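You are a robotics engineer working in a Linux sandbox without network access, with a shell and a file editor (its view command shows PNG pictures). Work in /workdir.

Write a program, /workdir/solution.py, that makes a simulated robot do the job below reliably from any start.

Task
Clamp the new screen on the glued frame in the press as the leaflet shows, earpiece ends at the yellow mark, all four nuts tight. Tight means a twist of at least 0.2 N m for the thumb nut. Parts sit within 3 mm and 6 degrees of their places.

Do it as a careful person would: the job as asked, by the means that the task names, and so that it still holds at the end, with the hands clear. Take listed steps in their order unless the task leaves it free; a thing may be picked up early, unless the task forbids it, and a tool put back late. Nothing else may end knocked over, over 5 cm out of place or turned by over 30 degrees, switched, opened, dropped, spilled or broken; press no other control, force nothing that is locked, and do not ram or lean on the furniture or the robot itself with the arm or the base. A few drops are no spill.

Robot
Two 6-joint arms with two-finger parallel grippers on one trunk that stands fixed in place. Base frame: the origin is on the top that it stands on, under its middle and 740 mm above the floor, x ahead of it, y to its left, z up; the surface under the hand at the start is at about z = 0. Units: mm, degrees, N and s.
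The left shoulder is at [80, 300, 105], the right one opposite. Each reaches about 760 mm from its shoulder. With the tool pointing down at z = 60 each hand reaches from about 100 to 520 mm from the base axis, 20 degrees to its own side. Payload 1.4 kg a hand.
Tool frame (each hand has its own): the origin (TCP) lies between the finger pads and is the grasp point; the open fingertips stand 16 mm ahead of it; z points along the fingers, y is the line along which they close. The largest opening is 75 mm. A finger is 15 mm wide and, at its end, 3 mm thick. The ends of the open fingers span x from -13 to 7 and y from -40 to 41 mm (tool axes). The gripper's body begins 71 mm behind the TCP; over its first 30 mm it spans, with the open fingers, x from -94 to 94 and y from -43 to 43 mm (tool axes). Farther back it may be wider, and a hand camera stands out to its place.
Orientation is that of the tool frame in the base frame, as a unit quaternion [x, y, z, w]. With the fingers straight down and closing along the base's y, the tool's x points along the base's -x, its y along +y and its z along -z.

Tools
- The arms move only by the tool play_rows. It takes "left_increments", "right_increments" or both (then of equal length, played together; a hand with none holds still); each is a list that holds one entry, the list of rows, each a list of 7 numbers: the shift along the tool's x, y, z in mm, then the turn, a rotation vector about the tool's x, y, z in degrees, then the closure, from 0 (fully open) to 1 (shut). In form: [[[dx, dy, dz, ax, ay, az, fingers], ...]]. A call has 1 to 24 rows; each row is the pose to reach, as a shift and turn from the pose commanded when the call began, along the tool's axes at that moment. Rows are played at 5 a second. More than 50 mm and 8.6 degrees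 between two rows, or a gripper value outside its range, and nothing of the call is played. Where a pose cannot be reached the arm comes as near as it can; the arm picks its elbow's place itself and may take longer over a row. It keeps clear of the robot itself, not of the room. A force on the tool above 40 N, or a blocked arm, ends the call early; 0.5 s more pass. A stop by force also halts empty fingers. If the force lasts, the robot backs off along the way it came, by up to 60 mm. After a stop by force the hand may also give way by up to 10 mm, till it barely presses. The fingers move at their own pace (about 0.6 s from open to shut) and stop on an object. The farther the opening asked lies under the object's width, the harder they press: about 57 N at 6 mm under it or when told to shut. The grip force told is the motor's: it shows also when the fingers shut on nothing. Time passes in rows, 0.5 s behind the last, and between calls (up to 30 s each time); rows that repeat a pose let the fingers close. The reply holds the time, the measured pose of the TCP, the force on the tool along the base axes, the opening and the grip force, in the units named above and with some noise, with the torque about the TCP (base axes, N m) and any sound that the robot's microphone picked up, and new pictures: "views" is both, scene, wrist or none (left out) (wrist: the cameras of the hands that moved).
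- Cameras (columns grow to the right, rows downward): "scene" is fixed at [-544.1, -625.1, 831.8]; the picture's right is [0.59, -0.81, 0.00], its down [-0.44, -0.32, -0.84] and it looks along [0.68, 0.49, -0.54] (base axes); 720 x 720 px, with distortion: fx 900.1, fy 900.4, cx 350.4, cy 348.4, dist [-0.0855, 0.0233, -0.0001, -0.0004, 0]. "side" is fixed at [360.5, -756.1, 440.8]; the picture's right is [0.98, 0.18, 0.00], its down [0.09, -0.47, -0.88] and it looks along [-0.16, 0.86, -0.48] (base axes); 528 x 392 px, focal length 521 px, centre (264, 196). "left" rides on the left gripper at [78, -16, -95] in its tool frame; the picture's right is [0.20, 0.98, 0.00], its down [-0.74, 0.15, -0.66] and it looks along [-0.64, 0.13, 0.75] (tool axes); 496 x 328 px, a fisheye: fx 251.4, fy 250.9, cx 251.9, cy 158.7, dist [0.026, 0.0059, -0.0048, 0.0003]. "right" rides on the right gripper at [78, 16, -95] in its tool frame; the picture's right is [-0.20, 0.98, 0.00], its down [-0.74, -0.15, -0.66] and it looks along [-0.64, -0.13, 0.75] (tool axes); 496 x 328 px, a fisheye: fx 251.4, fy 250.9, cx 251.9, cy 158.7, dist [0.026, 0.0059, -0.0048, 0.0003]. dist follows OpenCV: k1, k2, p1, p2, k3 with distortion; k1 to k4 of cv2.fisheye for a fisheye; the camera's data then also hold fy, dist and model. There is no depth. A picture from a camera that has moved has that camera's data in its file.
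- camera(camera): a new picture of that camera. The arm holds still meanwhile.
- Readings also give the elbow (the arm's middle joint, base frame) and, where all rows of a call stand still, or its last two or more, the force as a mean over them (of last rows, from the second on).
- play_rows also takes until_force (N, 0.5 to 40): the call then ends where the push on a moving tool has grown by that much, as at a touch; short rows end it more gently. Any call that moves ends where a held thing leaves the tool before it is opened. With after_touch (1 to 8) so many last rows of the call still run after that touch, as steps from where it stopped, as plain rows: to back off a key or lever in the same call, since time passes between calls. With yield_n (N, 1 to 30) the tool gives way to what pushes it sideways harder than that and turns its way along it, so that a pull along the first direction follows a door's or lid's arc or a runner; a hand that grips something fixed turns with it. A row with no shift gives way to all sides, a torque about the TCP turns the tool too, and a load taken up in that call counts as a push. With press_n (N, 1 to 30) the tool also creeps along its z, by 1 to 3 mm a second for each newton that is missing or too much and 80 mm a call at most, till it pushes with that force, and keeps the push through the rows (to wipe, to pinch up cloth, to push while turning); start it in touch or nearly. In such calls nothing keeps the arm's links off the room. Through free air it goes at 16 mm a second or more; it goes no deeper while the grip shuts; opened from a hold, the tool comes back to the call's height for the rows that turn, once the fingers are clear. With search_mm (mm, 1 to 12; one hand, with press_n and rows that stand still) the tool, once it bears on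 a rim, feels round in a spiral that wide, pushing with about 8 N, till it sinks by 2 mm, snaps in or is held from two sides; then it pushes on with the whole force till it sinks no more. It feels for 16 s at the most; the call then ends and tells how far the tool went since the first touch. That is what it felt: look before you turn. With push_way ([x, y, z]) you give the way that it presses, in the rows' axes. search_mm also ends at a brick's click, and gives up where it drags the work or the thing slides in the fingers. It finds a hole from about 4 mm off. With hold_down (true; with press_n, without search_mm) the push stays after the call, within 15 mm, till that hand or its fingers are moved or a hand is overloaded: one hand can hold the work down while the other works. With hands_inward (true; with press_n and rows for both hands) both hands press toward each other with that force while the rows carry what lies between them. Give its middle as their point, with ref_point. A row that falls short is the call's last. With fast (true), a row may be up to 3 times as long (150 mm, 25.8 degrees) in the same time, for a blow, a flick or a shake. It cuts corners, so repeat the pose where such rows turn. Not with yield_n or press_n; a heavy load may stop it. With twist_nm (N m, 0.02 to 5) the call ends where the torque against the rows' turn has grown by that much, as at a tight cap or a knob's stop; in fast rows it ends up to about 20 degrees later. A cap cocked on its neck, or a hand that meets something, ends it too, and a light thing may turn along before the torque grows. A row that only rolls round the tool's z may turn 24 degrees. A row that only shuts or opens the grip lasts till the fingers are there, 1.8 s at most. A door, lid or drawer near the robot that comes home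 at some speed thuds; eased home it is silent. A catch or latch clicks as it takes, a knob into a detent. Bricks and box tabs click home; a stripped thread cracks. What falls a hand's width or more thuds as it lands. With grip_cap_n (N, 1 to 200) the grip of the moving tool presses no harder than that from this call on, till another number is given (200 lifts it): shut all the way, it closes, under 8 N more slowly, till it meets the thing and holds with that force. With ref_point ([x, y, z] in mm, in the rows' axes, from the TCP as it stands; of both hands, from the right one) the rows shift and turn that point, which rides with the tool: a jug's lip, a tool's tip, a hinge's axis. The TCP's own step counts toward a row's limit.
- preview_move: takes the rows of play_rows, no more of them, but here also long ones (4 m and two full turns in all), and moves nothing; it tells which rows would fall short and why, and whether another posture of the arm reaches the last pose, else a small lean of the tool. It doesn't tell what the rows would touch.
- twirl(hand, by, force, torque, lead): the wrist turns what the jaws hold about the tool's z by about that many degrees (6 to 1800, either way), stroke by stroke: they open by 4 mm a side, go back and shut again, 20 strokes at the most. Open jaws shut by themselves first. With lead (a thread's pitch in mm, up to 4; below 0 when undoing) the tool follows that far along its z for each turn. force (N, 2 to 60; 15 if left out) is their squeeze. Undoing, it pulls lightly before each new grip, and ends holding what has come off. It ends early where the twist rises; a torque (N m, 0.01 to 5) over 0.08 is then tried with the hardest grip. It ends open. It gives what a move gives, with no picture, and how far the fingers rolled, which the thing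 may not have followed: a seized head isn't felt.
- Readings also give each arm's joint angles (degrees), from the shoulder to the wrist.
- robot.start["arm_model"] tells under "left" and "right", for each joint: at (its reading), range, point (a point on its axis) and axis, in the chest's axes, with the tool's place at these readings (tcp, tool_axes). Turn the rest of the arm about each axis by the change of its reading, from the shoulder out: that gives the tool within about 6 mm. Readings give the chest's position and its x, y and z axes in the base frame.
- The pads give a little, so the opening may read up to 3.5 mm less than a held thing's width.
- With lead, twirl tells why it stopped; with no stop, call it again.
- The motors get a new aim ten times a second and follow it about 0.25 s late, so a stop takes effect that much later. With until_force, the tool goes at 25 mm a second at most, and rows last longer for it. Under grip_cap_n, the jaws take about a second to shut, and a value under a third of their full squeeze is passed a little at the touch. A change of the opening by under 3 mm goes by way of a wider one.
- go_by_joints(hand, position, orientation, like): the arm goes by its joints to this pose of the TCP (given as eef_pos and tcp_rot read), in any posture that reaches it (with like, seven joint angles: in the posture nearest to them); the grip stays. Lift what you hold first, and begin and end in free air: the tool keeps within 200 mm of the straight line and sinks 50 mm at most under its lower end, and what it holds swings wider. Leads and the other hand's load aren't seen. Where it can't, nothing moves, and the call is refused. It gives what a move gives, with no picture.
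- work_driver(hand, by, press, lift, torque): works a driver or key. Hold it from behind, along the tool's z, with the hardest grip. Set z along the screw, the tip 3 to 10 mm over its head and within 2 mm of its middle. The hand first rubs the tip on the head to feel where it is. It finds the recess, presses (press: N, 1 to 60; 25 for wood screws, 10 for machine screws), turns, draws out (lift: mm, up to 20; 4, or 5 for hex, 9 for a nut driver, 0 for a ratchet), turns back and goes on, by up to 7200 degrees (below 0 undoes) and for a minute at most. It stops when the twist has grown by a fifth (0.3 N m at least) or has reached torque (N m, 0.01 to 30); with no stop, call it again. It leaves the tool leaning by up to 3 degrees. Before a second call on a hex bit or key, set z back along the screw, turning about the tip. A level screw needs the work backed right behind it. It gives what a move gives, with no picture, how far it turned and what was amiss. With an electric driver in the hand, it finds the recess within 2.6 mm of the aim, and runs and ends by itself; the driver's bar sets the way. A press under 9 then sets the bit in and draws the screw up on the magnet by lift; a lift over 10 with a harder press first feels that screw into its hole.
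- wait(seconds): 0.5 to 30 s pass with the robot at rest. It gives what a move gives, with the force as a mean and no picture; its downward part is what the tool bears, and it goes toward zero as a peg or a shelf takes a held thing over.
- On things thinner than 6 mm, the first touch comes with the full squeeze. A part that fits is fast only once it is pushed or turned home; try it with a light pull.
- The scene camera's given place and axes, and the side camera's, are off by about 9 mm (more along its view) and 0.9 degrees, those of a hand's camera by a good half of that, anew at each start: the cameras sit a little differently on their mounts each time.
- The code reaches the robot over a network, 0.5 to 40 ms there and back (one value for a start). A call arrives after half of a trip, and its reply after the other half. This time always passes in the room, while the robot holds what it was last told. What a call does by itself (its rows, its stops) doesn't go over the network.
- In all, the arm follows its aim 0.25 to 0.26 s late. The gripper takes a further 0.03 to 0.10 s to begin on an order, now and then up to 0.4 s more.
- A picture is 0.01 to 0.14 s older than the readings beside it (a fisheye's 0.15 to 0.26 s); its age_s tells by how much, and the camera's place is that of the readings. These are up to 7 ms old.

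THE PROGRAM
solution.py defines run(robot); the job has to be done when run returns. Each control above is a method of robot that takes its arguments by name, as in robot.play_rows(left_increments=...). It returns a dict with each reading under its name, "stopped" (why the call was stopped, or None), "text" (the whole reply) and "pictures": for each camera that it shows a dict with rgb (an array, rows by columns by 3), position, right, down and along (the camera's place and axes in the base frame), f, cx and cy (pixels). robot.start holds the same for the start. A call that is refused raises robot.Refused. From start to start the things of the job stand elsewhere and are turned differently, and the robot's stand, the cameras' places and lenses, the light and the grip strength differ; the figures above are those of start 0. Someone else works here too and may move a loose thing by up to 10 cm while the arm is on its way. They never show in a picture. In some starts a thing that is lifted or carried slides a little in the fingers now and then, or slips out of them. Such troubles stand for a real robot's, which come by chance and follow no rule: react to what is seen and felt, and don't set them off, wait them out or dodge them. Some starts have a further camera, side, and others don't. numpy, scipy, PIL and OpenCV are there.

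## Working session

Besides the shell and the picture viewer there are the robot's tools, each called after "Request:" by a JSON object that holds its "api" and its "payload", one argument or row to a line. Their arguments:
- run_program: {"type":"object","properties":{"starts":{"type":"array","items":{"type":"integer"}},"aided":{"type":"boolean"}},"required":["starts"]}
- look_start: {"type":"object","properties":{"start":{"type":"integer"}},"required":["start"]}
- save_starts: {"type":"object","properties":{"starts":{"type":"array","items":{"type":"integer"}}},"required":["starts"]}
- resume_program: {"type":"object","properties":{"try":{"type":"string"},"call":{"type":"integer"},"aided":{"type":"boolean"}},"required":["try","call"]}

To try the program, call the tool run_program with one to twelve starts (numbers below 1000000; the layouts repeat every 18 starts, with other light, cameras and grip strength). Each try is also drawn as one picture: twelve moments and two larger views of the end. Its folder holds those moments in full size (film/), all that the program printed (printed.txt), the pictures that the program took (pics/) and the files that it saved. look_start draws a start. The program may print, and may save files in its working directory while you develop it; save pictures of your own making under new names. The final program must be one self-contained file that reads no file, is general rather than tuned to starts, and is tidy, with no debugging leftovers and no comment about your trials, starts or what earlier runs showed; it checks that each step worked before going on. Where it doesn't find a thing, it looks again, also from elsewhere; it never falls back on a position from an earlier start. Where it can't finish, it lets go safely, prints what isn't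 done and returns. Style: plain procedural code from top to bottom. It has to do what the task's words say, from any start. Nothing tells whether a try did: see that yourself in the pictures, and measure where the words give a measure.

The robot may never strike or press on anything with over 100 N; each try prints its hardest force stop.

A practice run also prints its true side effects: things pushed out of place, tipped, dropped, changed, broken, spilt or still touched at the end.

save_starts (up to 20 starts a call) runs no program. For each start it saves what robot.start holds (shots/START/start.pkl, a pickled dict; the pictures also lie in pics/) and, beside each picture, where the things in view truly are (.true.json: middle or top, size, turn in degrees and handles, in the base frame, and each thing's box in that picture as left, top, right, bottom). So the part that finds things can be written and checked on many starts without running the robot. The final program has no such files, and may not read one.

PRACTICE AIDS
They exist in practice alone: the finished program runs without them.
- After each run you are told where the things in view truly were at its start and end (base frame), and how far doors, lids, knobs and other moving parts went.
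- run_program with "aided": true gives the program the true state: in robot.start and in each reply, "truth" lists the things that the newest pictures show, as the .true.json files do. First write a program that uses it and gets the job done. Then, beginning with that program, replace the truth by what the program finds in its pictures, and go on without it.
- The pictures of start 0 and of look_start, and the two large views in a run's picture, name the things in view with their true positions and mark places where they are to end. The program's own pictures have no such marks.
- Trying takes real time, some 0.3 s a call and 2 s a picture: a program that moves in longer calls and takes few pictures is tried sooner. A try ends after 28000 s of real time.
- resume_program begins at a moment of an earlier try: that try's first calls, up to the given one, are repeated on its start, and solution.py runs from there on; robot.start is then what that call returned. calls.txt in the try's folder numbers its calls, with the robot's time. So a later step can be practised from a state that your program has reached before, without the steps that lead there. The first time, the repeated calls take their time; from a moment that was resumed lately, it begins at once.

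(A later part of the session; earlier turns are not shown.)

```bash
cd /workdir && cut -c1-230 runs/032_start86/notes.txt | head -90; cat fin.py tr.py
```

```text
== call 54 t 94.0 08:42:27 cpu 16
stop peg right [-186.31 -227.71   22.  ] 1.0 True 0.8
  travel right 0.0 1
  bearings 117 137 [1.4  0.9  0.13] [ 0.19  0.1  -0.14]
  close fit [1.3  0.52 0.  ] ((0.93), (1.0), (1.0))
  settle [ 0.72  0.31 -0.58] [-0.04  0.04  0.03 -0.11  0.   -0.06]
  grip 10.8 [-0.1  0.  -0.3] 32.0 tilt 7.0 True 0.29
  held 31 35 0.82 [-1.15  0.07 -0.35  0.01 -0.01 -0.  ] slid 0.86 [-0.83  0.12 -0.79  0.03 -1.21 -0.  ] 
  bearings 140 174 [ 1.56  0.79 -0.86] [-0.03 -0.02 -0.21]
  goal [  0.  -68.5  36. ] 0.23
  travel right 0.0 1
  held 33 35 0.88 [-0.04  0.09  0.06 -0.01  0.   -0.  ] slid 0.93 [-0.81  0.    1.05 -0.03  1.73  0.01] 
  bearings 223 245 [0.69 0.66 0.61] [ 0.13 -0.18 -0.32]
  settle [ 0.27 -1.36 -0.46] [-0.13  0.03  0.09 -0.1   0.04  0.01]
  held 35 35 0.95 [-0.08  0.03  0.03 -0.04 -0.06  0.  ] slid 0.96 [-0.12  0.03  0.1  -0.04 -0.32  0.  ] 
  bearings 198 218 [ 0.33 -0.54  0.36] [ 0.07 -0.1   0.03]
  rehearsed [ 0.05 -1.12 -1.46]
  poke [0. 0. 0.] [ 0.5  -1.11 -0.11] [-0.04  0.9  -0.  ] [1.  0.8 8. ]
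  poke [0.  0.2 0. ] [-0.58  0.31 -7.53] [-0.34  1.56 -0.  ] [-0.2 -0.8  0.5]
  pushed 0.48 [0.4 0.8 0.7]
  bearings 214 245 [0.29 0.36 0.82] [ 0.21 -0.28 -0.14]
  sits [0.86 0.09 0.16] [-0.46  1.19  0.09] 0.97 76 1.0
== call 78 t 152.8 08:43:32 cpu 23
stop peg left [ -58.05 -154.23   30.  ] 1.0 True 0.93
  travel right 0.0 1
  travel left 0.25 3
  bearings 86 87 [-0.12 -0.21  0.1 ] [-0.01  0.23  0.03]
  close fit [-0.67 -0.52  0.  ] ((0.89), (1.0), (1.0))
  settle [-0.64 -0.91 -0.83] [-0.05 -0.01  0.08 -0.12  0.01  0.04]
  settle [-0.46 -1.12  1.15] [-0.09 -0.04  0.03 -0.13  0.02  0.05]
  settle [ 0.53 -0.82  0.66] [-0.09 -0.05 -0.01 -0.17 -0.02  0.04]
  grip 10.5 [-0.6  0.8 -0.6] 32.0 tilt 7.0 True 0.41
  held 35 37 0.85 [ 0.33 -0.09  0.05  0.    0.2  -0.  ] slid 0.87 [ 0.42 -0.09 -0.03  0.    1.13  0.  ] 
  bearings 82 84 [-1.09 -0.04  0.18] [-0.02  0.2   0.21]
  goal [ 0.  68.5 36. ] 0.0
  travel left 0.25 3
  held 36 37 0.87 [ 0.07 -0.09 -0.01  0.    0.16 -0.  ] slid 0.89 [-0.41  0.03  0.65  0.04  2.07 -0.01] 
  bearings 250 265 [-0.74  0.24  0.83] [0.07 0.05 0.22]
  settle [-0.21  2.14 -0.64] [ 0.15 -0.06  0.06 -0.12 -0.    0.07]
  settle [-0.49  0.48  0.52] [ 0.15 -0.09  0.04 -0.03 -0.    0.01]
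  held 36 36 0.9 [ 0.02  0.07 -0.12  0.01  0.06 -0.  ] slid 0.9 [-0.06  0.1  -0.    0.03  0.9  -0.01] 
  bearings 235 241 [-0.2  -0.02  0.27] [-0.01  0.08  0.09]
  rehearsed [-1.06  0.76 -1.23]
  poke [0. 0. 0.] [ 0.37 -0.14 -7.58] [ 0.84 -0.61 -0.  ] [ 0.  -0.5  0.4]
  pushed -0.64 [-0.1 -0.1  1.1]
  bearings 240 259 [0.32 0.26 0.64] [-0.04 -0.02 -0.  ]
  sits [-0.02 -0.   -0.27] [ 1.03 -1.33 -0.1 ] 0.93 85 0.97
== call 107 t 210.1 08:44:30 cpu 30
stop peg right [-143.31 -366.83   22.  ] 1.0 True 1.56
  travel left 0.0 1
  travel right 0.0 1
  bearings 38 39 [-0.29  0.26 -0.49] [-0.03 -0.22  0.33]
  close fit [1.43 0.21 0.  ] ((0.91), (0.94), (1.0))
  settle [-0.31  0.57 -0.56] [ 0.1  -0.06  0.08 -0.05 -0.   -0.02]
  grip 10.7 [-0.1  0.2  0.2] 32.0 tilt 0.0 True 1.07
  held 35 37 0.86 [ 0.02  0.   -0.14 -0.09  0.14 -0.  ] slid 0.88 [-0.05 -0.03 -0.02 -0.09  1.48  0.01] 
  bearings 49 51 [ 0.21  0.76 -1.04] [-0.07 -0.21  0.03]
  goal [-35.5 -52.   36. ] 0.89
  travel right 0.5 3
  held 35 35 0.92 [ 0.3  -0.06 -0.22 -0.02  0.22  0.  ] slid 0.92 [ 1.51  0.08 -1.8  -0.01  0.27 -0.  ] 
  bearings 224 237 [-0.52 -0.62  0.61] [-0.08 -0.28  0.09]
  settle [0.16 0.05 1.21] [ 0.09 -0.1   0.04 -0.   -0.01  0.01]
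  held 34 34 0.89 [ 0.05 -0.05 -0.18 -0.04  0.13  0.  ] slid 0.9 [ 1.04  0.07 -1.48 -0.02 -0.18 -0.  ] 
  bearings 189 202 [-0.43 -0.78  0.47] [-0.05 -0.3   0.08]
  rehearsed [-1.97 -0.56 -1.24]
  poke [0. 0. 0.] [-0.49  0.69 -1.44] [ 1.58  0.45 -0.  ] [1.  0.9 6. ]
  poke [ 0.2 -0.2  0. ] [ 1.07  0.02 -5.25] [ 1.87  0.04 -0.  ] [ 0.  -0.2 -0.2]
  pushed -0.73 [-0.4 -0.1  0.4]
  bearings 218 240 [0.59 0.65 0.79] [-0.01 -0.34 -0.08]
  sits [ 0.34  0.2  -0.1 ] [0.31 1.36 0.18] 0.95 76 1.0
== call 133 t 261.7 08:45:11 cpu 35
stop peg right [  70.91 -345.8    30.  ] 1.0 True 2.62
  travel right 0.25 3
  bearings 28 30 [ 0.23 -0.59  0.89] [-0.1   0.02  0.09]
  close fit [ 0.64 -0.55  0.  ] ((0.9), (1.0), (1.0))
  settle [ 0.22  0.48 -1.02] [ 0.01  0.09 -0.   -0.05 -0.06 -0.01]
  grip 10.6 [ 0.4 -0.6 -0.2] 32.0 tilt 40.0 True 2.08
  held 52 52 0.86 [-0.29 -0.08 -0.08 -0.02 -0.1   0.01] slid 0.88 [ 0.06 -0.06 -0.66  0.   -2.98 -0.  ] 
  bearings 28 29 [ 0.04 -0.81  1.  ] [-0.15  0.13  0.07]
  goal [ 35.5 -52.   36. ] 0.41
  travel right 0.5 3
  held 48 51 0.8 [-0.05 -0.02  0.03  0.   -0.09 -0.  ] slid 0.83 [ 0.24 -0.02 -0.43  0.02 -2.67 -0.01] 
  bearings 171 184 [ 0.24 -1.12 -0.62] [ 0.16 -0.08  0.1 ]
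  settle [-0.86  1.6  -0.73] [ 0.16  0.09  0.1  -0.4  -0.09 -0.05]
  held 47 49 0.78 [ 0.01 -0.01  0.06 -0.01 -0.09  0.01] slid 0.8 [-0.09 -0.04  0.15  0.01 -2.58 -0.01] 
  bearings 142 187 [ 0.11 -0.92 -0.33] [-0.07  0.12  0.04]
  rehearsed [-1.84  0.01 -1.72]
  poke [0. 0. 0.] [ 0.19  0.38 -8.73] [ 1.47 -0.01 -0.  ] [ 0.6 -0.3  1.3]
  pushed -0.69 [0.2 0.3 1.7]
  bearings 157 186 [-0.02  0.96 -0.06] [-0.1  -0.08 -0.18]
from dv import *
import sys
# last known truth of things in the press, and the worst peg tilt per stage
def stages(d):
    out=[]; t=0
    for l in open(f'runs/{d}/notes.txt'):
        if l.startswith('== call'): t=float(l.split()[4])
        else:
            for k in KINDS:
                if l.startswith(k.name) and (not out or out[-1][1]!=k.name): out.append((t,k.name))
            if l.startswith('nut ') and out[-1][1]!='rounds': out.append((t,'rounds'))
    return out
for d in sys.argv[1:]:
    L,P=getlog(d); o=origin(d); S=stages(d); last={}; line=[]; k=0
    def show():
        return ' '.join(f"{last[('peg',i)][1]}" if ('peg',i) in last else '-' for i in range(6))
    for e in L:
        if e['tag']!='play' or not e.get('truth'): continue
        while k<len(S) and e['t']>S[k][0]+25:
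            if k>1: line.append(S[k-1][1].split()[-1][:5]+':'+show())
            k+=1
        for t in e['truth']:
            c=(np.array(t['centre'])-o).round().astype(int)
            if abs(c[0])<80 and abs(c[1])<110:
                if 'peg' in t['name']: last['peg',int(np.argmin(np.linalg.norm(np.array(HOLES)-c[:2],axis=1)))]=(c,t['tilt'])
                elif any(n in t['name'] for n in ('pad','frame','screen','plate')) and 'press' !=t['name'] : last[t['name']]=(c,t['tilt'],t['yaw'])
    print(d,' | '.join(line),'| end',show())
    print('    ',{n.split()[-1]:(v[0].tolist(),v[1],v[2]) for n,v in last.items() if isinstance(n,str)})
from dv import *
import sys
# truth trace in the press between two times
d,t0,t1=sys.argv[1],float(sys.argv[2]),float(sys.argv[3]); L,P=getlog(d); o=origin(d); prev=None
for e in L:
    if e['tag']!='play' or not t0<=e['t']<=t1: continue
    s=''
    for t in e.get('truth') or []:
        c=(np.array(t['centre'])-o).round().astype(int)
        if abs(c[0])<80 and abs(c[1])<110 and ('peg' not in t['name'] or t['tilt'] or c[2]!=31) and not any(n in t['name'] for n in sys.argv[4:]): s+=f" {t['name'].split()[-1]}{c.tolist()}t{t['tilt']}".replace(', ',',')+('' if 'peg' in t['name'] else f"y{t['yaw']:.0f}")
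    print(round(e['t']),e['h'][0],e['T'][:3,3].round(1),round(e['w'],1),e['F'].round(),s if s!=prev else '='); prev=s
```

```bash
cd /workdir && grep -v "^  \(travel\|bearings\|settle\|held\|poke\|rehearsed\|pushed\)" runs/032_start86/notes.txt | cut -c1-200 | sed -n 22,120p
```

```text
  grip 10.6 [ 0.4 -0.6 -0.2] 32.0 tilt 40.0 True 2.08
  goal [ 35.5 -52.   36. ] 0.41
  sits [-0.36  0.03  0.66] [-0.83  0.73  0.07] 0.89 83 0.98
== call 154 t 298.1 08:45:50 cpu 39
stop peg right [-194.03 -352.08   22.  ] 1.0 True 10.26
  close fit [ 0.9  -1.58  0.  ] ((0.95), (1.0), (1.0))
  grip 10.4 [0.3 0.1 0.5] 32.0 tilt 20.0 True 9.43
  goal [35.5 52.  36. ] 6.95
  sits [ 0.04  0.33 -0.06] [ 0.36  0.23 -0.  ] 0.76 39 1.0
== call 176 t 340.6 08:46:28 cpu 42
stop peg right [-233.61 -261.31   22.  ] 1.0 True 17.33
  preview : row 14, 15, 16 (row 14: the arm would meet the robot's body; short by 18.0 mm and 0.0 degrees; no clear posture reaches t
  preview : row 14, 15, 16 (row 14: the arm would meet the robot's body; short by 18.0 mm and 0.0 degrees; no clear posture reaches t
  preview : row 14, 15, 16 (row 14: the arm would meet the robot's body; short by 18.0 mm and 0.0 degrees; no clear posture reaches t
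  preview : row 19, 20, 21 (row 19: the arm would meet the robot's body; short by 17.0 mm and 0.0 degrees; no clear posture reaches t
  preview : row 18, 19, 20 (row 18: the arm would meet the robot's body; short by 17.0 mm and 0.0 degrees; no clear posture reaches t
  preview : row 15, 16, 17 (row 15: the arm would meet the robot's body; short by 19.0 mm and 0.0 degrees; no clear posture reaches t
  preview : row 18, 19, 20 (row 18: the arm would meet the robot's body; short by 19.0 mm and 0.0 degrees; no clear posture reaches t
  preview : row 16, 17, 18 (row 16: the arm would meet the robot's body; short by 19.0 mm and 0.0 degrees; no clear posture reaches t
== call 184 t 340.6 08:47:03 cpu 58
rake stop peg [-233.61 -261.31   22.  ] ('left', array([ 9.25, -7.65,  0.  ]), (29.9620538062117))
  preview : row 16, 17 (row 16: the arm would meet the robot's body; short by 20.0 mm and 0.0 degrees; no clear posture reaches the l
  preview : row 15, 16 (row 15: the arm would meet the robot's body; short by 20.0 mm and 0.0 degrees; no clear posture reaches the l
  preview : row 15, 16 (row 15: the arm would meet the robot's body; short by 19.0 mm and 0.0 degrees; no clear posture reaches the l
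  preview : row 15, 16 (row 15: the arm would meet the robot's body; short by 20.0 mm and 0.0 degrees; no clear posture reaches the l
  preview : row 19, 20 (row 19: the arm would meet the robot's body; short by 20.0 mm and 0.0 degrees; no clear posture reaches the l
  preview : row 18, 19 (row 18: the arm would meet the robot's body; short by 21.0 mm and 0.0 degrees; no clear posture reaches the l
  preview : row 18, 19 (row 18: the arm would meet the robot's body; short by 20.0 mm and 0.0 degrees; no clear posture reaches the l
  preview : row 18, 19 (row 18: the arm would meet the robot's body; short by 19.0 mm and 0.0 degrees; no clear posture reaches the l
  close fit [0.07 0.32 0.  ] ((0.84), (1.0), (1.0))
  grip 17.1 [-0.3  0.4  1.1] 38 tilt 7.0 True 0.22
SETBACK something is in the way of the left hand
== call 212 t 414.8 08:48:17 cpu 77
  set down 0.56 [-240.   70.    5.] 1.0
  close fit [-0.86  1.13  0.  ] ((0.87), (1.0), (1.0))
  sits [-1.55 -3.11 -0.01] [0.64 0.05 0.08] 0.11 138 0.0
== call 271 t 522.1 08:50:00 cpu 92
rake stop peg [-234.25 -260.86   22.  ] ('right', array([ 2.07, 11.82,  0.  ]), (31.685909813871493))
  close fit [0.67 0.97 0.  ] ((0.91), (1.0), (1.0))
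  close fit [-1.41  1.05  0.  ] ((0.93), (1.0), (1.0))
  grip 0.0 [-0.2  0.4 -0.6] 38 tilt 14.0 True 0.7
SETBACK the fingers missed the clamp bar
== call 285 t 574.3 08:51:05 cpu 111
  sits [-2.84  3.28  0.63] [-1.61 -0.58  0.01] 0.25 128 0.0
== call 334 t 663.7 08:52:17 cpu 121
stop peg right [-233.15 -261.56   22.  ] 1.0 True 19.32
  preview : row 17, 18, 19 (row 17: the arm would meet the robot's body; short by 17.0 mm and 0.0 degrees; another posture of the arm
  preview : row 17, 18, 19 (row 17: the arm would meet the robot's body; short by 17.0 mm and 0.0 degrees; another posture of the arm
  preview : row 17, 18, 19 (row 17: the arm would meet the robot's body; short by 18.0 mm and 0.0 degrees; another posture of the arm
  preview : row 17, 18, 19 (row 17: the arm would meet the robot's body; short by 17.0 mm and 0.0 degrees; another posture of the arm
  preview : row 19, 20, 21 (row 19: the arm would meet the robot's body; short by 17.0 mm and 0.0 degrees; another posture of the arm
  preview : row 15, 16, 17 (row 15: the arm would meet the robot's body; short by 16.0 mm and 0.0 degrees; another posture of the arm
  preview : row 19, 20, 21 (row 19: the arm would meet the robot's body; short by 16.0 mm and 0.0 degrees; another posture of the arm
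  preview : row 15, 16, 17 (row 15: the arm would meet the robot's body; short by 17.0 mm and 0.0 degrees; another posture of the arm
== call 343 t 689.3 08:52:47 cpu 136
rake stop peg [-233.15 -261.56   22.  ] ('left', array([  6.18, -10.29,   0.  ]), (37.432739567173755))
stop peg right [-233.15 -261.56   22.  ] 1.0 True 23.96
  preview : row 17, 18, 19 (row 17: the arm would meet the robot's body; short by 16.0 mm and 0.0 degrees; no clear posture reaches t
  preview : row 17, 18, 19 (row 17: the arm would meet the robot's body; short by 15.0 mm and 0.0 degrees; no clear posture reaches t
  preview : row 17, 18, 19 (row 17: the arm would meet the robot's body; short by 16.0 mm and 0.0 degrees; no clear posture reaches t
  preview : row 16, 17, 18 (row 16: the arm would meet the robot's body; short by 15.0 mm and 0.0 degrees; no clear posture reaches t
  preview : row 18, 19, 20 (row 18: the arm would meet the robot's body; short by 14.0 mm and 0.0 degrees; no clear posture reaches t
  preview : row 19, 20, 21 (row 19: the arm would meet the robot's body; short by 16.0 mm and 0.0 degrees; no clear posture reaches t
  preview : row 19, 20, 21 (row 19: the arm would meet the robot's body; short by 16.0 mm and 0.0 degrees; no clear posture reaches t
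  preview : row 15, 16, 17 (row 15: the arm would meet the robot's body; short by 14.0 mm and 0.0 degrees; no clear posture reaches t
== call 351 t 689.3 08:53:24 cpu 153
rake stop peg [-233.15 -261.56   22.  ] ('left', array([  6.18, -10.29,   0.  ]), (37.434028943958175))
stop peg right [-233.15 -261.56   22.  ] 1.0 True 24.22
  preview : row 17, 18, 19 (row 17: the arm would meet the robot's body; short by 21.0 mm and 0.0 degrees; no clear posture reaches t
  preview : row 17, 18, 19 (row 17: the arm would meet the robot's body; short by 21.0 mm and 0.0 degrees; no clear posture reaches t
  preview : row 17, 18, 19 (row 17: the arm would meet the robot's body; short by 20.0 mm and 0.0 degrees; no clear posture reaches t
  preview : row 18, 19, 20 (row 18: the arm would meet the robot's body; short by 20.0 mm and 0.0 degrees; no clear posture reaches t
  preview : row 16, 17, 18 (row 16: the arm would meet the robot's body; short by 20.0 mm and 0.0 degrees; no clear posture reaches t
  preview : row 19, 20, 21 (row 19: the arm would meet the robot's body; short by 20.0 mm and 0.0 degrees; no clear posture reaches t
  preview : row 19, 20, 21 (row 19: the arm would meet the robot's body; short by 21.0 mm and 0.0 degrees; no clear posture reaches t
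  preview : row 19, 20, 21 (row 19: the arm would meet the robot's body; short by 20.0 mm and 0.0 degrees; no clear posture reaches t
== call 360 t 725.7 08:53:54 cpu 171
rake stop peg [-233.15 -261.56   22.  ] ('left', array([  6.18, -10.29,   0.  ]), (40.80221958683792))
stop peg right [-233.15 -261.56   22.  ] 1.0 True 24.56
  preview : row 17, 18, 19 (row 17: the arm would meet the robot's body; short by 17.0 mm and 0.0 degrees; no clear posture reaches t
  preview : row 17, 18, 19 (row 17: the arm would meet the robot's body; short by 19.0 mm and 0.0 degrees; no clear posture reaches t
  preview : row 17, 18, 19 (row 17: the arm would meet the robot's body; short by 17.0 mm and 0.0 degrees; no clear posture reaches t
  preview : row 18, 19, 20 (row 18: the arm would meet the robot's body; short by 19.0 mm and 0.0 degrees; no clear posture reaches t
  preview : row 16, 17, 18 (row 16: the arm would meet the robot's body; short by 19.0 mm and 0.0 degrees; no clear posture reaches t
  preview : row 19, 20, 21 (row 19: the arm would meet the robot's body; short by 19.0 mm and 0.0 degrees; no clear posture reaches t
  preview : row 15, 16, 17 (row 15: the arm would meet the robot's body; short by 17.0 mm and 0.0 degrees; no clear posture reaches t
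  preview : row 15, 16, 17 (row 15: the arm would meet the robot's body; short by 19.0 mm and 0.0 degrees; no clear posture reaches t
== call 368 t 725.7 08:54:21 cpu 189
rake stop peg [-233.15 -261.56   22.  ] ('left', array([  6.18, -10.29,   0.  ]), (40.802219586876475))
stop peg right [-233.15 -261.56   22.  ] 1.0 True 24.79
  preview : row 17, 18, 19 (row 17: the arm would meet the robot's body; short by 5.0 mm and 0.0 degrees; no clear posture reaches th
  preview : row 17, 18, 19 (row 17: the arm would meet the robot's body; short by 5.0 mm and 0.0 degrees; no clear posture reaches th
  preview : row 17, 18, 19 (row 17: the arm would meet the robot's body; short by 6.0 mm and 0.0 degrees; no clear posture reaches th
  preview : row 18, 19, 20 (row 18: the arm would meet the robot's body; short by 4.0 mm and 0.0 degrees; no clear posture reaches th
  preview : row 16, 17, 18 (row 16: the arm would meet the robot's body; short by 4.0 mm and 0.0 degrees; no clear posture reaches th
  preview : row 15, 16, 17 (row 15: the arm would meet the robot's body; short by 5.0 mm and 0.0 degrees; no clear posture reaches th
  preview : row 16, 17, 18 (row 16: the arm would meet the robot's body; short by 5.0 mm and 0.0 degrees; no clear posture reaches th
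  preview : row 16, 17, 18 (row 16: the arm would meet the robot's body; short by 5.0 mm and 0.0 degrees; no clear posture reaches th
  preview : row 17, 18, 19 (row 17: the arm would meet the robot's body; short by 3.0 mm and 0.0 degrees; no clear posture reaches th
```

```bash
cd /workdir && grep -n "thumb nut" runs/032_start42/notes.txt | head -12; grep -n "SETBACK" runs/032_start42/notes.txt | head -30
```

```text
432:thumb nut left [-114.13  -59.42   18.  ] 1.0 True 0.48
436:SETBACK the thumb nut is not where it was
464:thumb nut left [ -95.28 -137.72   18.  ] 1.0 True 0.75
486:thumb nut left [-272.01 -240.69   10.  ] 1.0 True 0.93
525:thumb nut left [-123.98  -95.55   18.  ] 1.0 True 0.62
774:thumb nut left [-197.95    1.07   10.  ] 1.0 True 0.51
1025:thumb nut left [-198.49    2.35   10.  ] 1.0 True 0.94
1279:thumb nut left [-197.38    3.26   10.  ] 1.0 True 1.41
1286:SETBACK the fingers missed the thumb nut
1313:thumb nut left [-209.01   -2.42   10.  ] 1.0 True 1.6
1320:SETBACK the fingers missed the thumb nut
1347:thumb nut left [-197.22  -10.45   10.  ] 1.0 True 1.6
436:SETBACK the thumb nut is not where it was
498:SETBACK the left arm did not get through: stopped in row 14 (left hand): the held thing left the tool; the commanded pose is now the measured one
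1286:SETBACK the fingers missed the thumb nut
1320:SETBACK the fingers missed the thumb nut
1351:SETBACK the thumb nut is not where it was
1382:SETBACK the thumb nut is not where it was
1468:SETBACK the thumb nut is not where it was
1496:SETBACK the thumb nut is not where it was
2386:SETBACK the fingers missed the thumb nut
2597:SETBACK the thumb nut does not sit in its place
2639:SETBACK the thumb nut has slipped from the fingers
```

```bash
cd /workdir && cat src/e_planning.py
```

```text
# ---------------------------------------------------------------- room for the gripper

# A finger at depths along the tool's z: its back edge (x) and its thickness. Its front face is at x = 5.5.
FINGER_DEPTH = np.array([-62, -51, -47, -38, -21, -12, 0, 16.0])
FINGER_BACK = np.array([-98, -98, -80, -60, -40, -31, -20, -6.0])
FINGER_THICKNESS = np.array([26, 24.5, 22, 18, 11, 7.7, 5.7, 3.0])
MARGINS = (1.5, 4, 8)
HOVER = 45.0


def gripper_points(opening, arm):
    """Points on the gripper, its camera and its wrist, in tool axes. Fingers that are nearly shut count as one block."""
    points, inner = [], opening / 2 * (opening > 20)
    for depth in (16, 12, 7, 1, -5, -12, -19, -26, -33, -40, -46, -51, -62):
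        back, outer = np.interp(depth, FINGER_DEPTH, FINGER_BACK), opening / 2 + np.interp(depth, FINGER_DEPTH, FINGER_THICKNESS)
        for x in np.linspace(back, 5.5, int((5.5 - back) / 7) + 2):
            across = np.linspace(inner, outer, int((outer - inner) / 7) + 2 if x in (back, 5.5) else 2)
            points += [(x, side * y, depth) for y in across for side in (-1, 1)]
    points += [(x, y, z) for x in np.linspace(-98, 5, 9) for y in np.linspace(-56, 56, 9) for z in (-64, -100)]
    camera = apply(arm.mount, np.stack(np.meshgrid(*[[-13, 0, 13]] * 3), -1).reshape(-1, 3))
    stalk = np.linspace(arm.mount[:3, 3] + [0, 0, 2], [-15, 0, -108], 12)
    wrist = np.vstack([ring(radius, depth, (-44, 0), 12) for radius, depth in ((35, -125), (60, -150), (70, -200))])
    return np.vstack([points, camera, stalk, wrist])


def foot_of(arm):
    return twist(arm.error[10:16]) @ arm.base @ shift(60, 300 * arm.side, 0)


def obstacle_maps(without=None):
    """Heights of all that stands in the way but one part, widened by each of the margins."""
    heights = table_map(without)
    for rise in range(0, 320, 8):
        edge = apply(TABLE.leaflet, [[-4, -212, rise], [-4, 212, rise]])
        raise_map(heights, np.vstack([edge, edge + [150, 0, 0]]), edge[0, 2] + 7)
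    for arm in ARMS:
        raise_map(heights, apply(foot_of(arm), ring(32, 140)))
        raise_map(heights, apply(foot_of(arm), oblong(39, 109, 70, rounding=38)))
        raise_map(heights, apply(foot_of(arm), ring(62, 400, (-105, -300 * arm.side))))
    return [widened(heights, margin) for margin in MARGINS]


def crowding(poses, points, maps):
    """0 where the points have room all round, more where they have less, infinite where they would touch."""
    placed = apply(poses, points)
    remoteness = ramp(np.linalg.norm(points - [0, 0, 10], axis=1), 15, 90)
    cost = np.zeros(len(poses))
    for heights, margin, price in zip(maps, MARGINS, (np.inf, 2.0, 0.7)):
        cost[np.any(placed[..., 2] < height_at(heights, placed) + 2 * margin * remoteness, axis=1)] += price
    return cost


def elbow_room(arm, joints, opening):
    """How much nearer the robot would let a gripper come to the arms' feet, the upper arms and the camera pole."""
    balls = np.array([[x, side * (opening / 2 + y), z, radius] for x, y, z, radius in ((-6, -3, -9, 46), (-12, 1, -62, 58)) for side in (-1, 1)]
                     + [[81, -19 * arm.side, -117, 44], [-59, 0, -74, 76], [-44, 0, -225, 60]])
    placed = apply(forward(arm, joints), balls[:, :3])
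    gaps = [np.linalg.norm(np.maximum(np.abs(placed - [60, y, 0]) - [13, 84, 46], 0), axis=2) for y in (-300, 300)]
    shoulder = shift(60, 300 * arm.side, 0) @ turn('z', joints[:, 0]) @ shift(20, 0, 105) @ turn('y', joints[:, 1])
    for rod, length, radius in ((shoulder, UPPER_ARM, 20), (shift(74, -314 * arm.side, 105), UPPER_ARM, 20),
                                (shift(31, 0, 0) @ turn('y', -0.46), 450, 12)):
        local = apply(inverse(rod), placed)
        gaps.append(np.linalg.norm(local - np.clip(local[..., 2:], 0, length) * UP, axis=2) - radius)
    return (np.min(gaps, 0) - balls[:, 3]).min(1)


def pose_costs(arm, poses, opening, maps, rise):
    """How awkward it is for an arm to come straight down by rise to each of these poses; infinite where it cannot."""
    joints, above, points = joints_for(arm, poses), joints_for(arm, shift(rise * UP) @ poses), gripper_points(opening, arm)
    room = np.minimum(joint_room(joints), joint_room(above) + 1)
    elbow = np.minimum(elbow_room(arm, joints, opening), elbow_room(arm, above, opening))
    cost = np.where((room > 1.5) & (elbow > -8), 4 * ramp(-room, -10, -1) ** 2, np.inf)
    cost += np.interp(elbow, (-8, 0, 6, 16), (20, 8, 2.5, 0))
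    cost += ramp(np.linalg.norm(poses[:, :2, 3] - foot_of(arm)[:2, 3], axis=1), 350, 650) * 1.5
    for pose, price in arm.shunned:
        cost += price * np.exp(-(((poses - pose) / [0.3, 0.3, 0.3, 30]) ** 2).sum((1, 2)))
    usable = np.isfinite(cost)
    cost[usable] += crowding(poses[usable], points, maps)
    usable = np.isfinite(cost)
    sight = apply(poses[usable], np.linspace([[8, y, 8] for y in (-6, 0, 6)], [arm.mount[:3, 3]] * 3, 35).reshape(-1, 3))
    cost[usable] += 1.5 * np.any(sight[..., 2] < height_at(maps[0], sight), 1)
    return cost


# ---------------------------------------------------------------- choosing a grasp

FINGER_FACE = np.array([(x, 0, z) for z in np.arange(16, -12, -1.0)
                        for x in np.arange(5.5, np.interp(z, FINGER_DEPTH, FINGER_BACK), -1.0)])
TILTS = (-34, -27, -20, -10, 0, 7, 14, 21, 28, 35, 40, 44, 48, 51)
TIP_HEIGHT = {PEG: 4.0, PAD: 1.0, FRAME: 0.5, SCREEN: -1.0, NUT: -1.0}   # of the fingertips over a part's underside, if not 2 mm
ENTRY = {PEG: 10, PAD: 24, FRAME: 18, SCREEN: 13, PLATE: 9, BAR: 26, SPACER: 16, NUT: 7}   # way from first touch to seat
HELD_BIAS = {PEG: 0.8, FRAME: -0.35, SCREEN: 0.3, PLATE: 1.2, SPACER: 0.5, NUT: 0.65}   # nearer to the camera than it looks


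def pinch(yaw, tilt, half, tip):
    """Tool pose, from a body's middle, with the fingertips at a height over its underside and the pads centred on it."""
    face = apply(pointing(yaw, tilt), FINGER_FACE)
    lowest = face[:, 2].min()
    middle = face[face[:, 2] < lowest + min(2 * half - tip, 12)].mean(0)
    return shift(-middle[0], -middle[1], tip - half - lowest) @ pointing(yaw, tilt)


def turns_of(kind):
    """The turns about its z that leave a part looking the same."""
    return turn('z', np.radians(np.arange(0, 360, 10 if kind.round else 180 if kind.symmetric else 360)))


def upright(kind, pose):
    """The same pose, described with the part's z up where its two faces are alike."""
    return pose @ turn('y', np.pi) if pose[2, 2] < 0 and kind in (SPACER, BAR) else pose


def top_grasps(kind, pose):
    """Grasps on a part that stands on its foot or leans."""
    poses, ways = pose @ turns_of(kind), []
    offsets = (0, -4.5, 4.5) if kind is PEG else (0,) if kind.round else (0, -8, 8, -16, 16, -24, 24) if kind is BAR else (0, -7, 7, -14, 14)
    rolls = (0,) if kind.round or pose[2, 2] > 0.998 else (0, -5, 5, -10, 10)
    for yaw, tilt, lift in product((90,) if kind.symmetric else (90, -90), TILTS, (0, 1.5, 3.5)):
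        tip = TIP_HEIGHT.get(kind, 2.0) + lift
        grasp = pinch(yaw, tilt, kind.half, tip)
        ways += [(poses, turn('y', np.radians(roll)) @ shift(0, offset, 0) @ grasp,
                  ((tilt - 8) / 25) ** 2 + (offset / (2 if kind is PEG else 18)) ** 2 + 0.7 * lift + abs(roll) / 5, roll == 0)
                 for offset, roll in product(offsets, rolls)
                 if tip + kind.width / 2 * np.radians(abs(roll)) < 2 * kind.half - 2.5]
    return ways


def side_grasps(kind, pose):
    """Grasps on a round part that leans or lies on its side: the fingers close across it and lean along its axis."""
    heading, lean, ways = np.degrees(np.arctan2(pose[1, 2], pose[0, 2])), np.arccos(pose[2, 2]), []
    level = shift(pose[:3, 3]) @ turn('z', np.radians(heading)) @ turn('y', lean)
    height = pose[2, 3] - apply(pose, kind.solid)[:, 2].min()
    # Which face is to be its top, and how near to that it is held; askew only so far that the jaws turn it back.
    holds = [(0, 0)] + [(0, 4.5)] * (kind is PEG) + [(np.pi, 0)] * (kind is SPACER)
    skews = [skew for skew in (0, -18, 18, -36, 36)
             if abs(np.sin(np.radians(skew))) * np.sin(lean) < 0.8 * kind.half / np.hypot(kind.half, kind.width / 2)]
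    for (face, up), yaw, tilt, skew in product(holds, (0, 180), TILTS, skews):
        lying = level @ turn('y', face) @ turn('z', np.radians(yaw))
        tool = shift(pose[:3, 3] + up * pose[:3, 2]) @ pinch(heading + yaw + skew, tilt, height, max(1.5, height - 8))
        ways.append((lying[None], inverse(lying) @ tool, 1 + abs(skew) / 9 + up / 10 + 2 * (lean < 1), skew == 0))
    return ways


def grasps(part):
    """Ways to take a part, as (its possible poses, the tool's pose in the part's frame, a price, whether it is square).

    A grasp that is not square to the part is only good for bringing it to a spare place.
    """
    kind, pose = part.kind, upright(part.kind, part.pose)
    if kind is NUT and pose[2, 2] < -0.5:   # it lies on its back, and is to be turned over by way of its rim
        over = turn('y', np.pi)
        return [(poses @ over, over @ grasp, *rest) for poses, grasp, *rest in top_grasps(kind, pose @ over)]
    ways = top_grasps(kind, pose) if pose[2, 2] > 0.5 or not kind.round else []
    return ways + side_grasps(kind, pose) if kind.round and pose[2, 2] < 0.9 else ways


def squared(kind, pose):
    """How a part that lay at this pose in the tool's frame lies once the jaws have lined it up."""
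    across = pose[:3, :3].T @ [0, 1, 0]
    aim = unit(across * ([1, 1, 0] if kind.round else [1, 0, 0]))
    lined_up = pose @ twist([0, 0, 0, *np.cross(aim, across)])
    return shift(0, -lined_up[1, 3], 0) @ lined_up


def seat_costs(arm, kind, seats, grasp, maps):
    return pose_costs(arm, shift(1.5 * UP) @ seats @ grasp, kind.width + 7, maps, ENTRY[kind] + 16)


def best_seat(arm, kind, grasp, maps):
    """The cheapest place in the press for a part in this grasp, as (cost, goal, the part's pose there)."""
    goals = free_goals(kind)
    seats = np.array(goals)[:, None] @ turns_of(kind)
    costs = seat_costs(arm, kind, seats.reshape(-1, 4, 4), grasp, maps).reshape(len(goals), -1)
    if kind is NUT:   # it has to be turned clockwise from there
        costs = costs + sum((1 if steps < 6 else 0.2) * np.isinf(np.roll(costs, steps, 1)) for steps in range(1, 16))
    best = np.unravel_index(np.argmin(costs), costs.shape)
    return costs[best], goals[best[0]], seats[best]


def cheapest(plans):
    return min((plan for plan in plans if plan and np.isfinite(plan.cost)), key=lambda plan: plan.cost, default=None)


def plan_pick(part, arms, maps, onward, direct):
    """The cheapest way to take a part, or None; onward(arm, grasp) is the cost of bringing it where it is to go."""
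    ways, plans, best = [way for way in grasps(part) if way[3] or not direct], [], None
    tools, ends = np.vstack([way[0] @ way[1] for way in ways]), np.cumsum([len(way[0]) for way in ways])
    for arm in arms:
        detours = np.minimum(np.abs(joints_for(arm, shift(HOVER * UP) @ tools) - arm.joints).max(1), 0.4)
        for gap, narrow in ((20, 0), (10, 3), (5, 7)):
            opening = min(75, part.kind.width + gap)
            costs = np.split(pose_costs(arm, tools, opening, maps, 20) + 2 * detours + narrow, ends[:-1])
            plans += [Record(arm=arm, part=part, pose=poses[np.argmin(cost)], grasp=grasp, opening=opening,
                             direct=direct, cost=price + 0.7 * cost.min())
                      for (poses, grasp, price, square), cost in zip(ways, costs)
                      if np.isfinite(cost.min()) and (square or not narrow)]
    for plan in sorted(plans, key=lambda plan: plan.cost):
        if best and plan.cost >= best.cost:
            break
        plan.cost += onward(plan.arm, inverse(squared(part.kind, inverse(plan.grasp))))
        best = cheapest([best, plan])
    return best


def plan_direct(part, arms, maps):
    return plan_pick(part, arms, maps, lambda arm, grasp: best_seat(arm, part.kind, grasp, maps)[0], True)


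def spare_places(kind, maps):
    """Poses in which a part would lie with room around it, each with the cost of taking it on to the press."""
    grid = np.stack(np.meshgrid(np.arange(-240, 121, 10), np.arange(-330, 331, 10)), -1).reshape(-1, 2)
    clearance = sum(cv2.distanceTransform((maps[0] == level).astype(np.uint8), cv2.DIST_L2, 5) for level in (0, MAT_TOP))
    attitudes = [turn('z', heading) for heading in np.radians([0] if kind.round else [0, 45, 90, 135])]
    if kind in (PEG, NUT):
        attitudes += [turn('z', heading) @ turn('y', np.pi / 2) for heading in np.radians([135, 180, 225] if kind is PEG else [90, 270])]
    places = []
    for attitude in attitudes:
        spine = apply(attitude, np.outer(np.linspace(-0.5, 0.5, 12), [0, kind.length - kind.width, 0]))[:, :2]
        room = height_at(clearance, grid[:, None] + spine).min(1) - kind.width / 2
        merit = np.where(room > 16, np.minimum(room, 45) - 0.1 * np.linalg.norm(grid - [-120, 0], axis=1), -np.inf)
        for _ in range(8 if kind.round and attitude[2, 2] > 0.5 else 4):
            if np.isfinite(merit.max()):
                spot = grid[np.argmax(merit)]
                merit[np.linalg.norm(grid - spot, axis=1) < 80] = -np.inf
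                pose = shift(*spot, height_at(maps[0], spot) - apply(attitude, kind.solid)[:, 2].min()) @ attitude
                onward = plan_direct(Record(kind=kind, pose=pose), ARMS, maps)
                places += [(pose, onward.cost)] if onward else []
    return places


def best_rest(arm, kind, grasp, maps, places):
    """The cheapest spare place for a part in this grasp, as (cost, the part's pose there).

    A spacer or nut may be let go leaning, since it then drops onto its foot.
    """
    poses, prices = [], []
    for lean in (0, -15, 15, -30, 30, -42, 42) if kind is SPACER else (0, -10, 10) if kind is NUT else (0,):
        leaning = twist([0, 0, 0, *np.radians(lean) * grasp[:3, 1]])
        leaning = shift(0, 0, -apply(leaning, kind.solid)[:, 2].min() - kind.foot) @ leaning
        for pose, onward in places:
            poses += list(pose @ (turns_of(kind) if kind.round else turn('z', np.array([0, np.pi]))) @ leaning)
            prices += [onward + abs(lean) / 15] * (len(poses) - len(prices))
    if not poses:
        return np.inf, None
    cost = prices + 0.7 * pose_costs(arm, np.array(poses) @ grasp, kind.width + 12, maps, 20)
    return cost.min(), poses[np.argmin(cost)]


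def plan_move(part, arms):
    """Take a part straight to the press or, where that is awkward, first to a spare place. None if neither can be done."""
    maps = obstacle_maps(part)
    direct = plan_direct(part, arms, maps)
    worth = 10 if part.kind is PEG else 4   # a peg that is set down may topple or roll
    if direct and direct.cost < worth + 3.5:
        return direct
    places = spare_places(part.kind, maps)
    relay = plan_pick(part, arms, maps, lambda arm, grasp: worth + best_rest(arm, part.kind, grasp, maps, places)[0], False)
    return cheapest([direct, relay])


def finger_pushers(asides):
    """Tool poses in which the shut fingers push along x, with the lower edge of the pushing side at the origin."""
    attitudes = np.array([turn('y', np.radians(lean)) @ pointing(yaw, tilt)
                          for lean, yaw, tilt in product((-10, 0, 10, 20), (90, -90), (-30, -15, 0, 20, 40))])
    tips = apply(attitudes, gripper_points(0, ARMS[0])[:60])
    lowest = tips[..., 2].min(1)
    pushing = np.where(tips[..., 2:] < lowest[:, None, None] + 10, tips, np.nan)
    attitudes = shift(-np.column_stack([np.nanmax(pushing[..., 0], 1), np.nanmean(pushing[..., 1], 1), lowest])) @ attitudes
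    return np.vstack([shift(0, aside, 0) @ attitudes for aside in asides])


def plan_shove(part, arms, bar=None):
    """The cheapest way to push a part to where it can be taken, or None. A peg that stands is tipped over instead.

    It is pushed with the side of the shut fingers, or with the end of a clamp bar that lies at the pose bar in the hand.
    """
    kind, maps, floor, middle, plans = part.kind, obstacle_maps(part), floor_map(), part.pose[:3, 3], []
    rim, tipped = sample_line(outline(solid(part), middle + 1e4 * UP), 3)[0], kind is PEG and part.pose[2, 2] > 0.9
    if bar is None:
        pushers, opening, sole = finger_pushers((0, -5, 5) if tipped else (0,)), 0, np.zeros((0, 3))
    else:
        pushers = np.vstack([shift(-BAR.width / 2 - 3, end, BAR.half + 2) @ turns_of(BAR) for end in (-56, 56)]) @ inverse(bar)
        opening, sole = BAR.width, apply(bar, patch(BAR.width / 2, BAR.length / 2, -BAR.half))
    angles = np.radians(np.arange(0, 360, 20 if tipped else 45 if kind.round else 90))
    for angle, length in product(angles, (12,) if tipped else (25, 50, 75, 100)):
        course = turn('z', heading_of(part.pose) + angle)
        way = course[:3, 0]
        under = height_at(maps[0], rim + np.outer(np.arange(0, 40 if tipped else length + 15, 3), way)[:, None])
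        behind = middle + (((rim - middle) @ way).min() - 8) * way
        height = middle[2] - 2 if tipped else height_at(maps[2], behind) + 2
        if under.max() > under[0].max() or height > solid(part)[:, 2].max() - 3.5:
            continue
        starts = shift(*behind[:2], height) @ course @ pushers
        ends = shift((8 + length) * way) @ starts
        costs = np.array([pose_costs(arm, starts, opening, maps, 20) + pose_costs(arm, ends, opening, maps, 20) for arm in arms])
        costs += sum(crowding(starts + share * (ends - starts), sole, maps) / 4 for share in np.linspace(0, 1, 6))
        side, best = np.unravel_index(np.argmin(costs), costs.shape)
        if tipped:
            pose = shift(middle + PEG.foot * way - (PEG.foot - PEG.width / 2) * UP) @ course @ turn('y', np.pi / 2)
        else:
            pose = resting_poses(kind, (middle + length * way)[:2], heading_of(part.pose), floor)[0][0]
        moved, onward = Record(kind=kind, pose=pose), None
        if np.isfinite(costs.min()):
            onward = plan_direct(moved, ARMS, maps) or kind.round and plan_pick(moved, ARMS, maps, lambda arm, grasp: 8, False)
        if 'TRACE' in globals(): print(way, length, costs.min(1), onward and (onward.arm.name, onward.cost))  #D
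        if onward:
            plans.append(Record(arm=arms[side], part=part, start=starts[best], way=way, length=length, pose=pose,
                                cost=12 + length / 50 + costs.min() / 2 + onward.cost))
    return cheapest(plans)
```

```bash
cd /workdir && sed -n 464,570p runs/032_start42/notes.txt | cut -c1-190
```

```text
thumb nut left [ -95.28 -137.72   18.  ] 1.0 True 0.75
  travel left 0.25 3
  bearings 110 111 [ 0.16  1.02 -0.53] [-0.04  0.1  -0.2 ]
  close fit [ 0.09 -0.78  0.  ] ((0.87), (0.97), (1.0))
  settle [-0.84 -0.54 -1.24] [-0.05  0.01  0.1  -0.11  0.   -0.05]
  settle [-0.34 -0.63  0.58] [-0.08  0.02  0.02 -0.05  0.01 -0.08]
  grip 25.1 [-0.5  0.4  0.2] 46.0 tilt 7.0 True 0.24
  held 124 148 0.72 [-0.2   0.05 -0.25 -0.18 -0.08  0.03] slid 0.72 [-0.01  0.02 -0.49 -0.18 -0.26  0.01] 
  bearings 83 99 [-0.32  1.17  1.09] [ 0.13  0.07 -0.15]
  goal [-52.  38.  80.] 0.0
  travel left 0.25 3
  held 135 146 0.76 [-0.01  0.13  0.09 -0.21  0.44  0.03] slid 0.76 [-0.3   0.18  0.44 -0.23  0.83  0.03] 
  bearings 211 214 [ 0.6  -0.65  0.51] [-0.    0.08  0.12]
  settle [0.69 0.59 1.62] [ 0.   -0.37  0.15 -0.32 -0.01 -0.14]
  held 140 148 0.75 [-0.24  0.07  0.18 -0.23  0.04  0.03] slid 0.75 [-0.45  0.1   0.44 -0.23  0.22  0.06] 
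  bearings 187 189 [ 0.22 -0.27 -0.12] [-0.07 -0.03  0.11]
  rehearsed [ 0.01  0.71 -0.79]
  poke [0. 0. 0.] [-0.18 -0.12 -2.96] [-0.01 -0.57 -0.  ] [ 1.4 -1.2  6.7]
  threaded 148.0 83.82 0.27 [-1.6  1.2 -7.3] 25.0
  bearings 178 187 [ 0.02  0.54 -0.31] [-0.01 -0.02  0.12]
  sits [-0.28  0.22  4.55] [-0.88 -0.13 -0.15] 0.72 155 0.95
== call 572 t 1102.2 09:00:57 cpu 150
thumb nut left [-272.01 -240.69   10.  ] 1.0 True 0.93
  travel left 0.0 1
  bearings 127 133 [ 1.86 -0.38  1.79] [-0.12 -0.35 -0.13]
  close fit [-2.05 -0.99  0.  ] ((0.89), (1.0), (1.0))
  settle [-0.31 -0.69 -1.62] [-0.04  0.02  0.11 -0.18 -0.04 -0.  ]
  settle [-0.15 -0.21 -0.82] [-0.05  0.04  0.16 -0.26 -0.03  0.02]
  grip 24.1 [-0.1 -0.5  0.2] 46.0 tilt 7.0 True 0.42
  held 130 135 0.82 [-0.72 -0.03  0.81  0.14 -0.05 -0.02] slid 0.87 [-1.79  0.2   2.18  0.16 -0.05 -0.01] 
  bearings 136 145 [ 2.52 -1.41  2.17] [-0.04 -0.36 -0.25]
  goal [-52. -38.  80.] 0.04
  travel left 0.0 1
  stop: stopped in row 14 (left hand): the held thing left the tool; the commanded pose is now the measured one []
SETBACK the left arm did not get through: stopped in row 14 (left hand): the held thing left the tool; the commanded pose is now the measured one
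== call 586 t 1127.0 09:01:16 cpu 152
  travel left 0.0 1
  bearings 38 48 [-0.49 -0.08 -0.72] [-0.08 -0.01 -0.11]
  bearings 81 97 [-1.   -0.29 -0.58] [-0.04  0.14 -0.25]
  bearings 142 160 [-1.11 -0.13 -0.71] [ 0.08  0.25 -0.11]
  bearings 39 52 [-0.63 -0.49  0.19] [-0.14 -0.02 -0.31]
  bearings 168 184 [-1.46 -0.06 -1.16] [ 0.14  0.44 -0.1 ]
  bearings 157 172 [-1.28  0.38 -0.38] [0.13 0.37 0.05]
  bearings 138 179 [-0.67  0.32  0.53] [ 0.2  -0.04 -0.08]
  bearings 219 222 [ 0.46 -0.89 -0.5 ] [ 0.06 -0.14  0.18]
  bearings 214 217 [0.02 1.6  0.01] [ 0.   -0.25  0.01]
  bearings 118 118 [ 0.38 -0.11 -0.23] [ 0.    0.17 -0.18]
  bearings 0 0 [-0.65  0.21  0.15] [0.18 0.12 0.05]
  bearings 21 21 [-0.65  0.21  0.15] [0.18 0.12 0.05]
  bearings 58 69 [ 2.27 -0.03  0.86] [0.05 0.05 0.17]
  bearings 28 32 [1.53 0.14 0.36] [ 0.01  0.26 -0.2 ]
  bearings 119 127 [-0.92  0.17 -1.05] [-0.05  0.16  0.09]
  bearings 115 120 [-1.49  0.07 -0.92] [0.05 0.28 0.05]
  bearings 96 107 [-0.39 -0.34  0.54] [-0.08 -0.13  0.02]
  bearings 183 183 [-0.26  0.91  0.55] [-0.13 -0.12 -0.09]
  bearings 170 175 [-0.16 -0.89 -0.18] [ 0.06 -0.03 -0.07]
  bearings 122 129 [-1.13 -0.38  1.34] [0.29 0.08 0.13]
  sits [ 2.23 -0.02  5.38] [-0.44 -0.58 -0.04] 0.17 266 0.0
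  sits [0.99 0.44 2.91] [ 0.45 -1.06 -0.06] 0.16 323 0.0
  sits [-0.6  -1.4   5.44] [-1.   -0.49  0.06] 0.19 261 0.0
== call 634 t 1212.6 09:02:23 cpu 159
thumb nut left [-123.98  -95.55   18.  ] 1.0 True 0.62
  travel left 0.5 3
  bearings 107 108 [-0.68  2.46  0.73] [ 0.51 -0.06 -0.06]
  close fit [-1.11  2.64  0.  ] ((0.64), (0.99), (1.0))
  settle [ 0.45 -1.25 -0.22] [-0.01  0.06 -0.07 -0.05  0.04  0.03]
  settle [-0.13  0.14  0.02] [-0.03  0.08 -0.1   0.   -0.04 -0.01]
  grip 24.5 [-0.4 -0.8 -0.2] 46.0 tilt 7.0 True 0.09
  held 121 142 0.63 [ 0.21 -0.65  2.38  0.04 -0.5  -0.02] slid 0.72 [-2.86  0.01  6.4  -0.03 -1.21  0.  ] 
  bearings 81 102 [-1.03  3.31  1.91] [ 1.24 -0.13  0.19]
  goal [-52. -38.  80.] 0.04
  travel left 0.0 1
  held 104 137 0.56 [-1.   -0.22  1.19  0.1  -0.37 -0.02] slid 0.64 [-2.78 -0.15  2.82  0.02  4.12 -0.  ] 
  bearings 168 180 [ 1.03 -0.62 -0.34] [0.09 0.12 0.05]
  settle [0.28 0.03 0.12] [-0.01  0.05 -0.07 -0.04 -0.03 -0.07]
  held 106 139 0.57 [-0.56 -0.22  0.74  0.   -0.18  0.  ] slid 0.6 [-1.57 -0.27  0.96 -0.03  5.28  0.01] 
  bearings 159 185 [0.74 0.19 0.02] [-0.03  0.03  0.05]
  rehearsed [ 0.01  0.67 -1.32]
  poke [0. 0. 0.] [ 0.55  0.41 -4.51] [-0.01 -0.54 -0.  ] [ 1.2 -2.   2.5]
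  threaded 176.0 78.55 3.99 [ 0.8  0.3 -1.5] 24.5
  poke [-0.4 -0.4  0. ] [-1.14  0.41 -4.59] [-0.34 -0.78 -0.  ] [ 1.4 -0.5  2.5]
  threaded 176.0 78.9 3.62 [ 0.3  0.7 -0.2] 24.5
  poke [ 0.  -0.8  0. ] [-0.63 -1.11 -4.6 ] [ 0.11 -1.27 -0.  ] [ 1.2 -0.8  2.3]
  threaded 176.0 78.62 6.08 [-0.8  0.2 -1.5] 24.5
  poke [ 0.8 -0.6  0. ] [ 0.38 -0.75 -4.4 ] [ 0.49 -1.09 -0.  ] [ 1.5 -0.6  2.4]
  threaded 176.0 79.25 4.97 [1.  0.1 0.3] 24.5
  poke [0.  1.4 0. ] [-0.68  0.72 -4.48] [ 0.74 -1.   -0.  ] [ 1.5 -1.8  3.1]
  threaded 176.0 79.13 3.81 [ 0.1  0.  -1.5] 24.5
  held 118 142 0.67 [-0.29 -0.1   0.55 -0.02 -0.02  0.01] slid 0.65 [-1.07  0.04  1.58 -0.02  0.    0.01] 
  bearings 159 186 [ 0.7  -0.18 -0.14] [-0.17  0.09  0.14]
  rehearsed [ 2.25  0.7  -1.99]
  poke [1.6 0.2 0. ] [ 1.53  0.28 -5.08] [ 0.63 -0.99 -1.25] [ 1.8 -0.6  3.5]
  threaded 176.0 81.57 5.62 [-0.3  0.3 -0.9] 24.5
  poke [0.4 1.8 0. ] [-0.16  1.48 -4.86] [ 0.67 -1.04 -1.25] [ 0.6 -1.4  3. ]
  threaded 176.0 79.99 5.31 [-0.6  0.3 -1.7] 24.5
  poke [ 1.2 -1.6  0. ] [ 1.62 -1.09 -4.97] [ 1.01 -0.85 -1.25] [ 1.7 -1.   3. ]
  threaded 176.0 82.14 5.62 [-0.4  1.5 -0.7] 24.2
  poke [-1.8 -0.8  0. ] [-1.4  -0.42 -8.09] [ 0.75 -1.16 -1.25] [ 1.1 -1.2 -0.3]
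  threaded 176.0 80.44 3.69 [-1.5  0.2 -0.7] 24.2
  poke [1.4 1.8 0. ] [ 0.72  1.34 -4.88] [ 0.51 -1.39 -1.25] [ 0.8 -0.9  3.1]
  threaded 176.0 80.2 6.58 [-0.2  0.1 -0.6] 24.2
  held 100 133 0.57 [-0.05 -0.06  0.17  0.04  0.22 -0.  ] slid 0.59 [-0.32 -0.09 -0.2   0.01  3.56  0.01] 
  bearings 160 185 [-0.39  0.62 -0.25] [-0.11  0.07 -0.07]
  rehearsed [ 1.76 -2.1  -2.7 ]
  poke [ 0.2 -2.2  0. ] [ -0.81  -0.59 -10.72] [-0.33 -1.19 -2.5 ] [ 0.9 -1.3  0.4]
  threaded 176.0 79.22 5.63 [-0.5  0.3 -0.5] 24.2
  poke [ 0.2 -2.4  0. ] [-0.04 -2.25 -4.95] [ 0.27 -2.16 -2.5 ] [ 0.8 -1.1  3.3]
```

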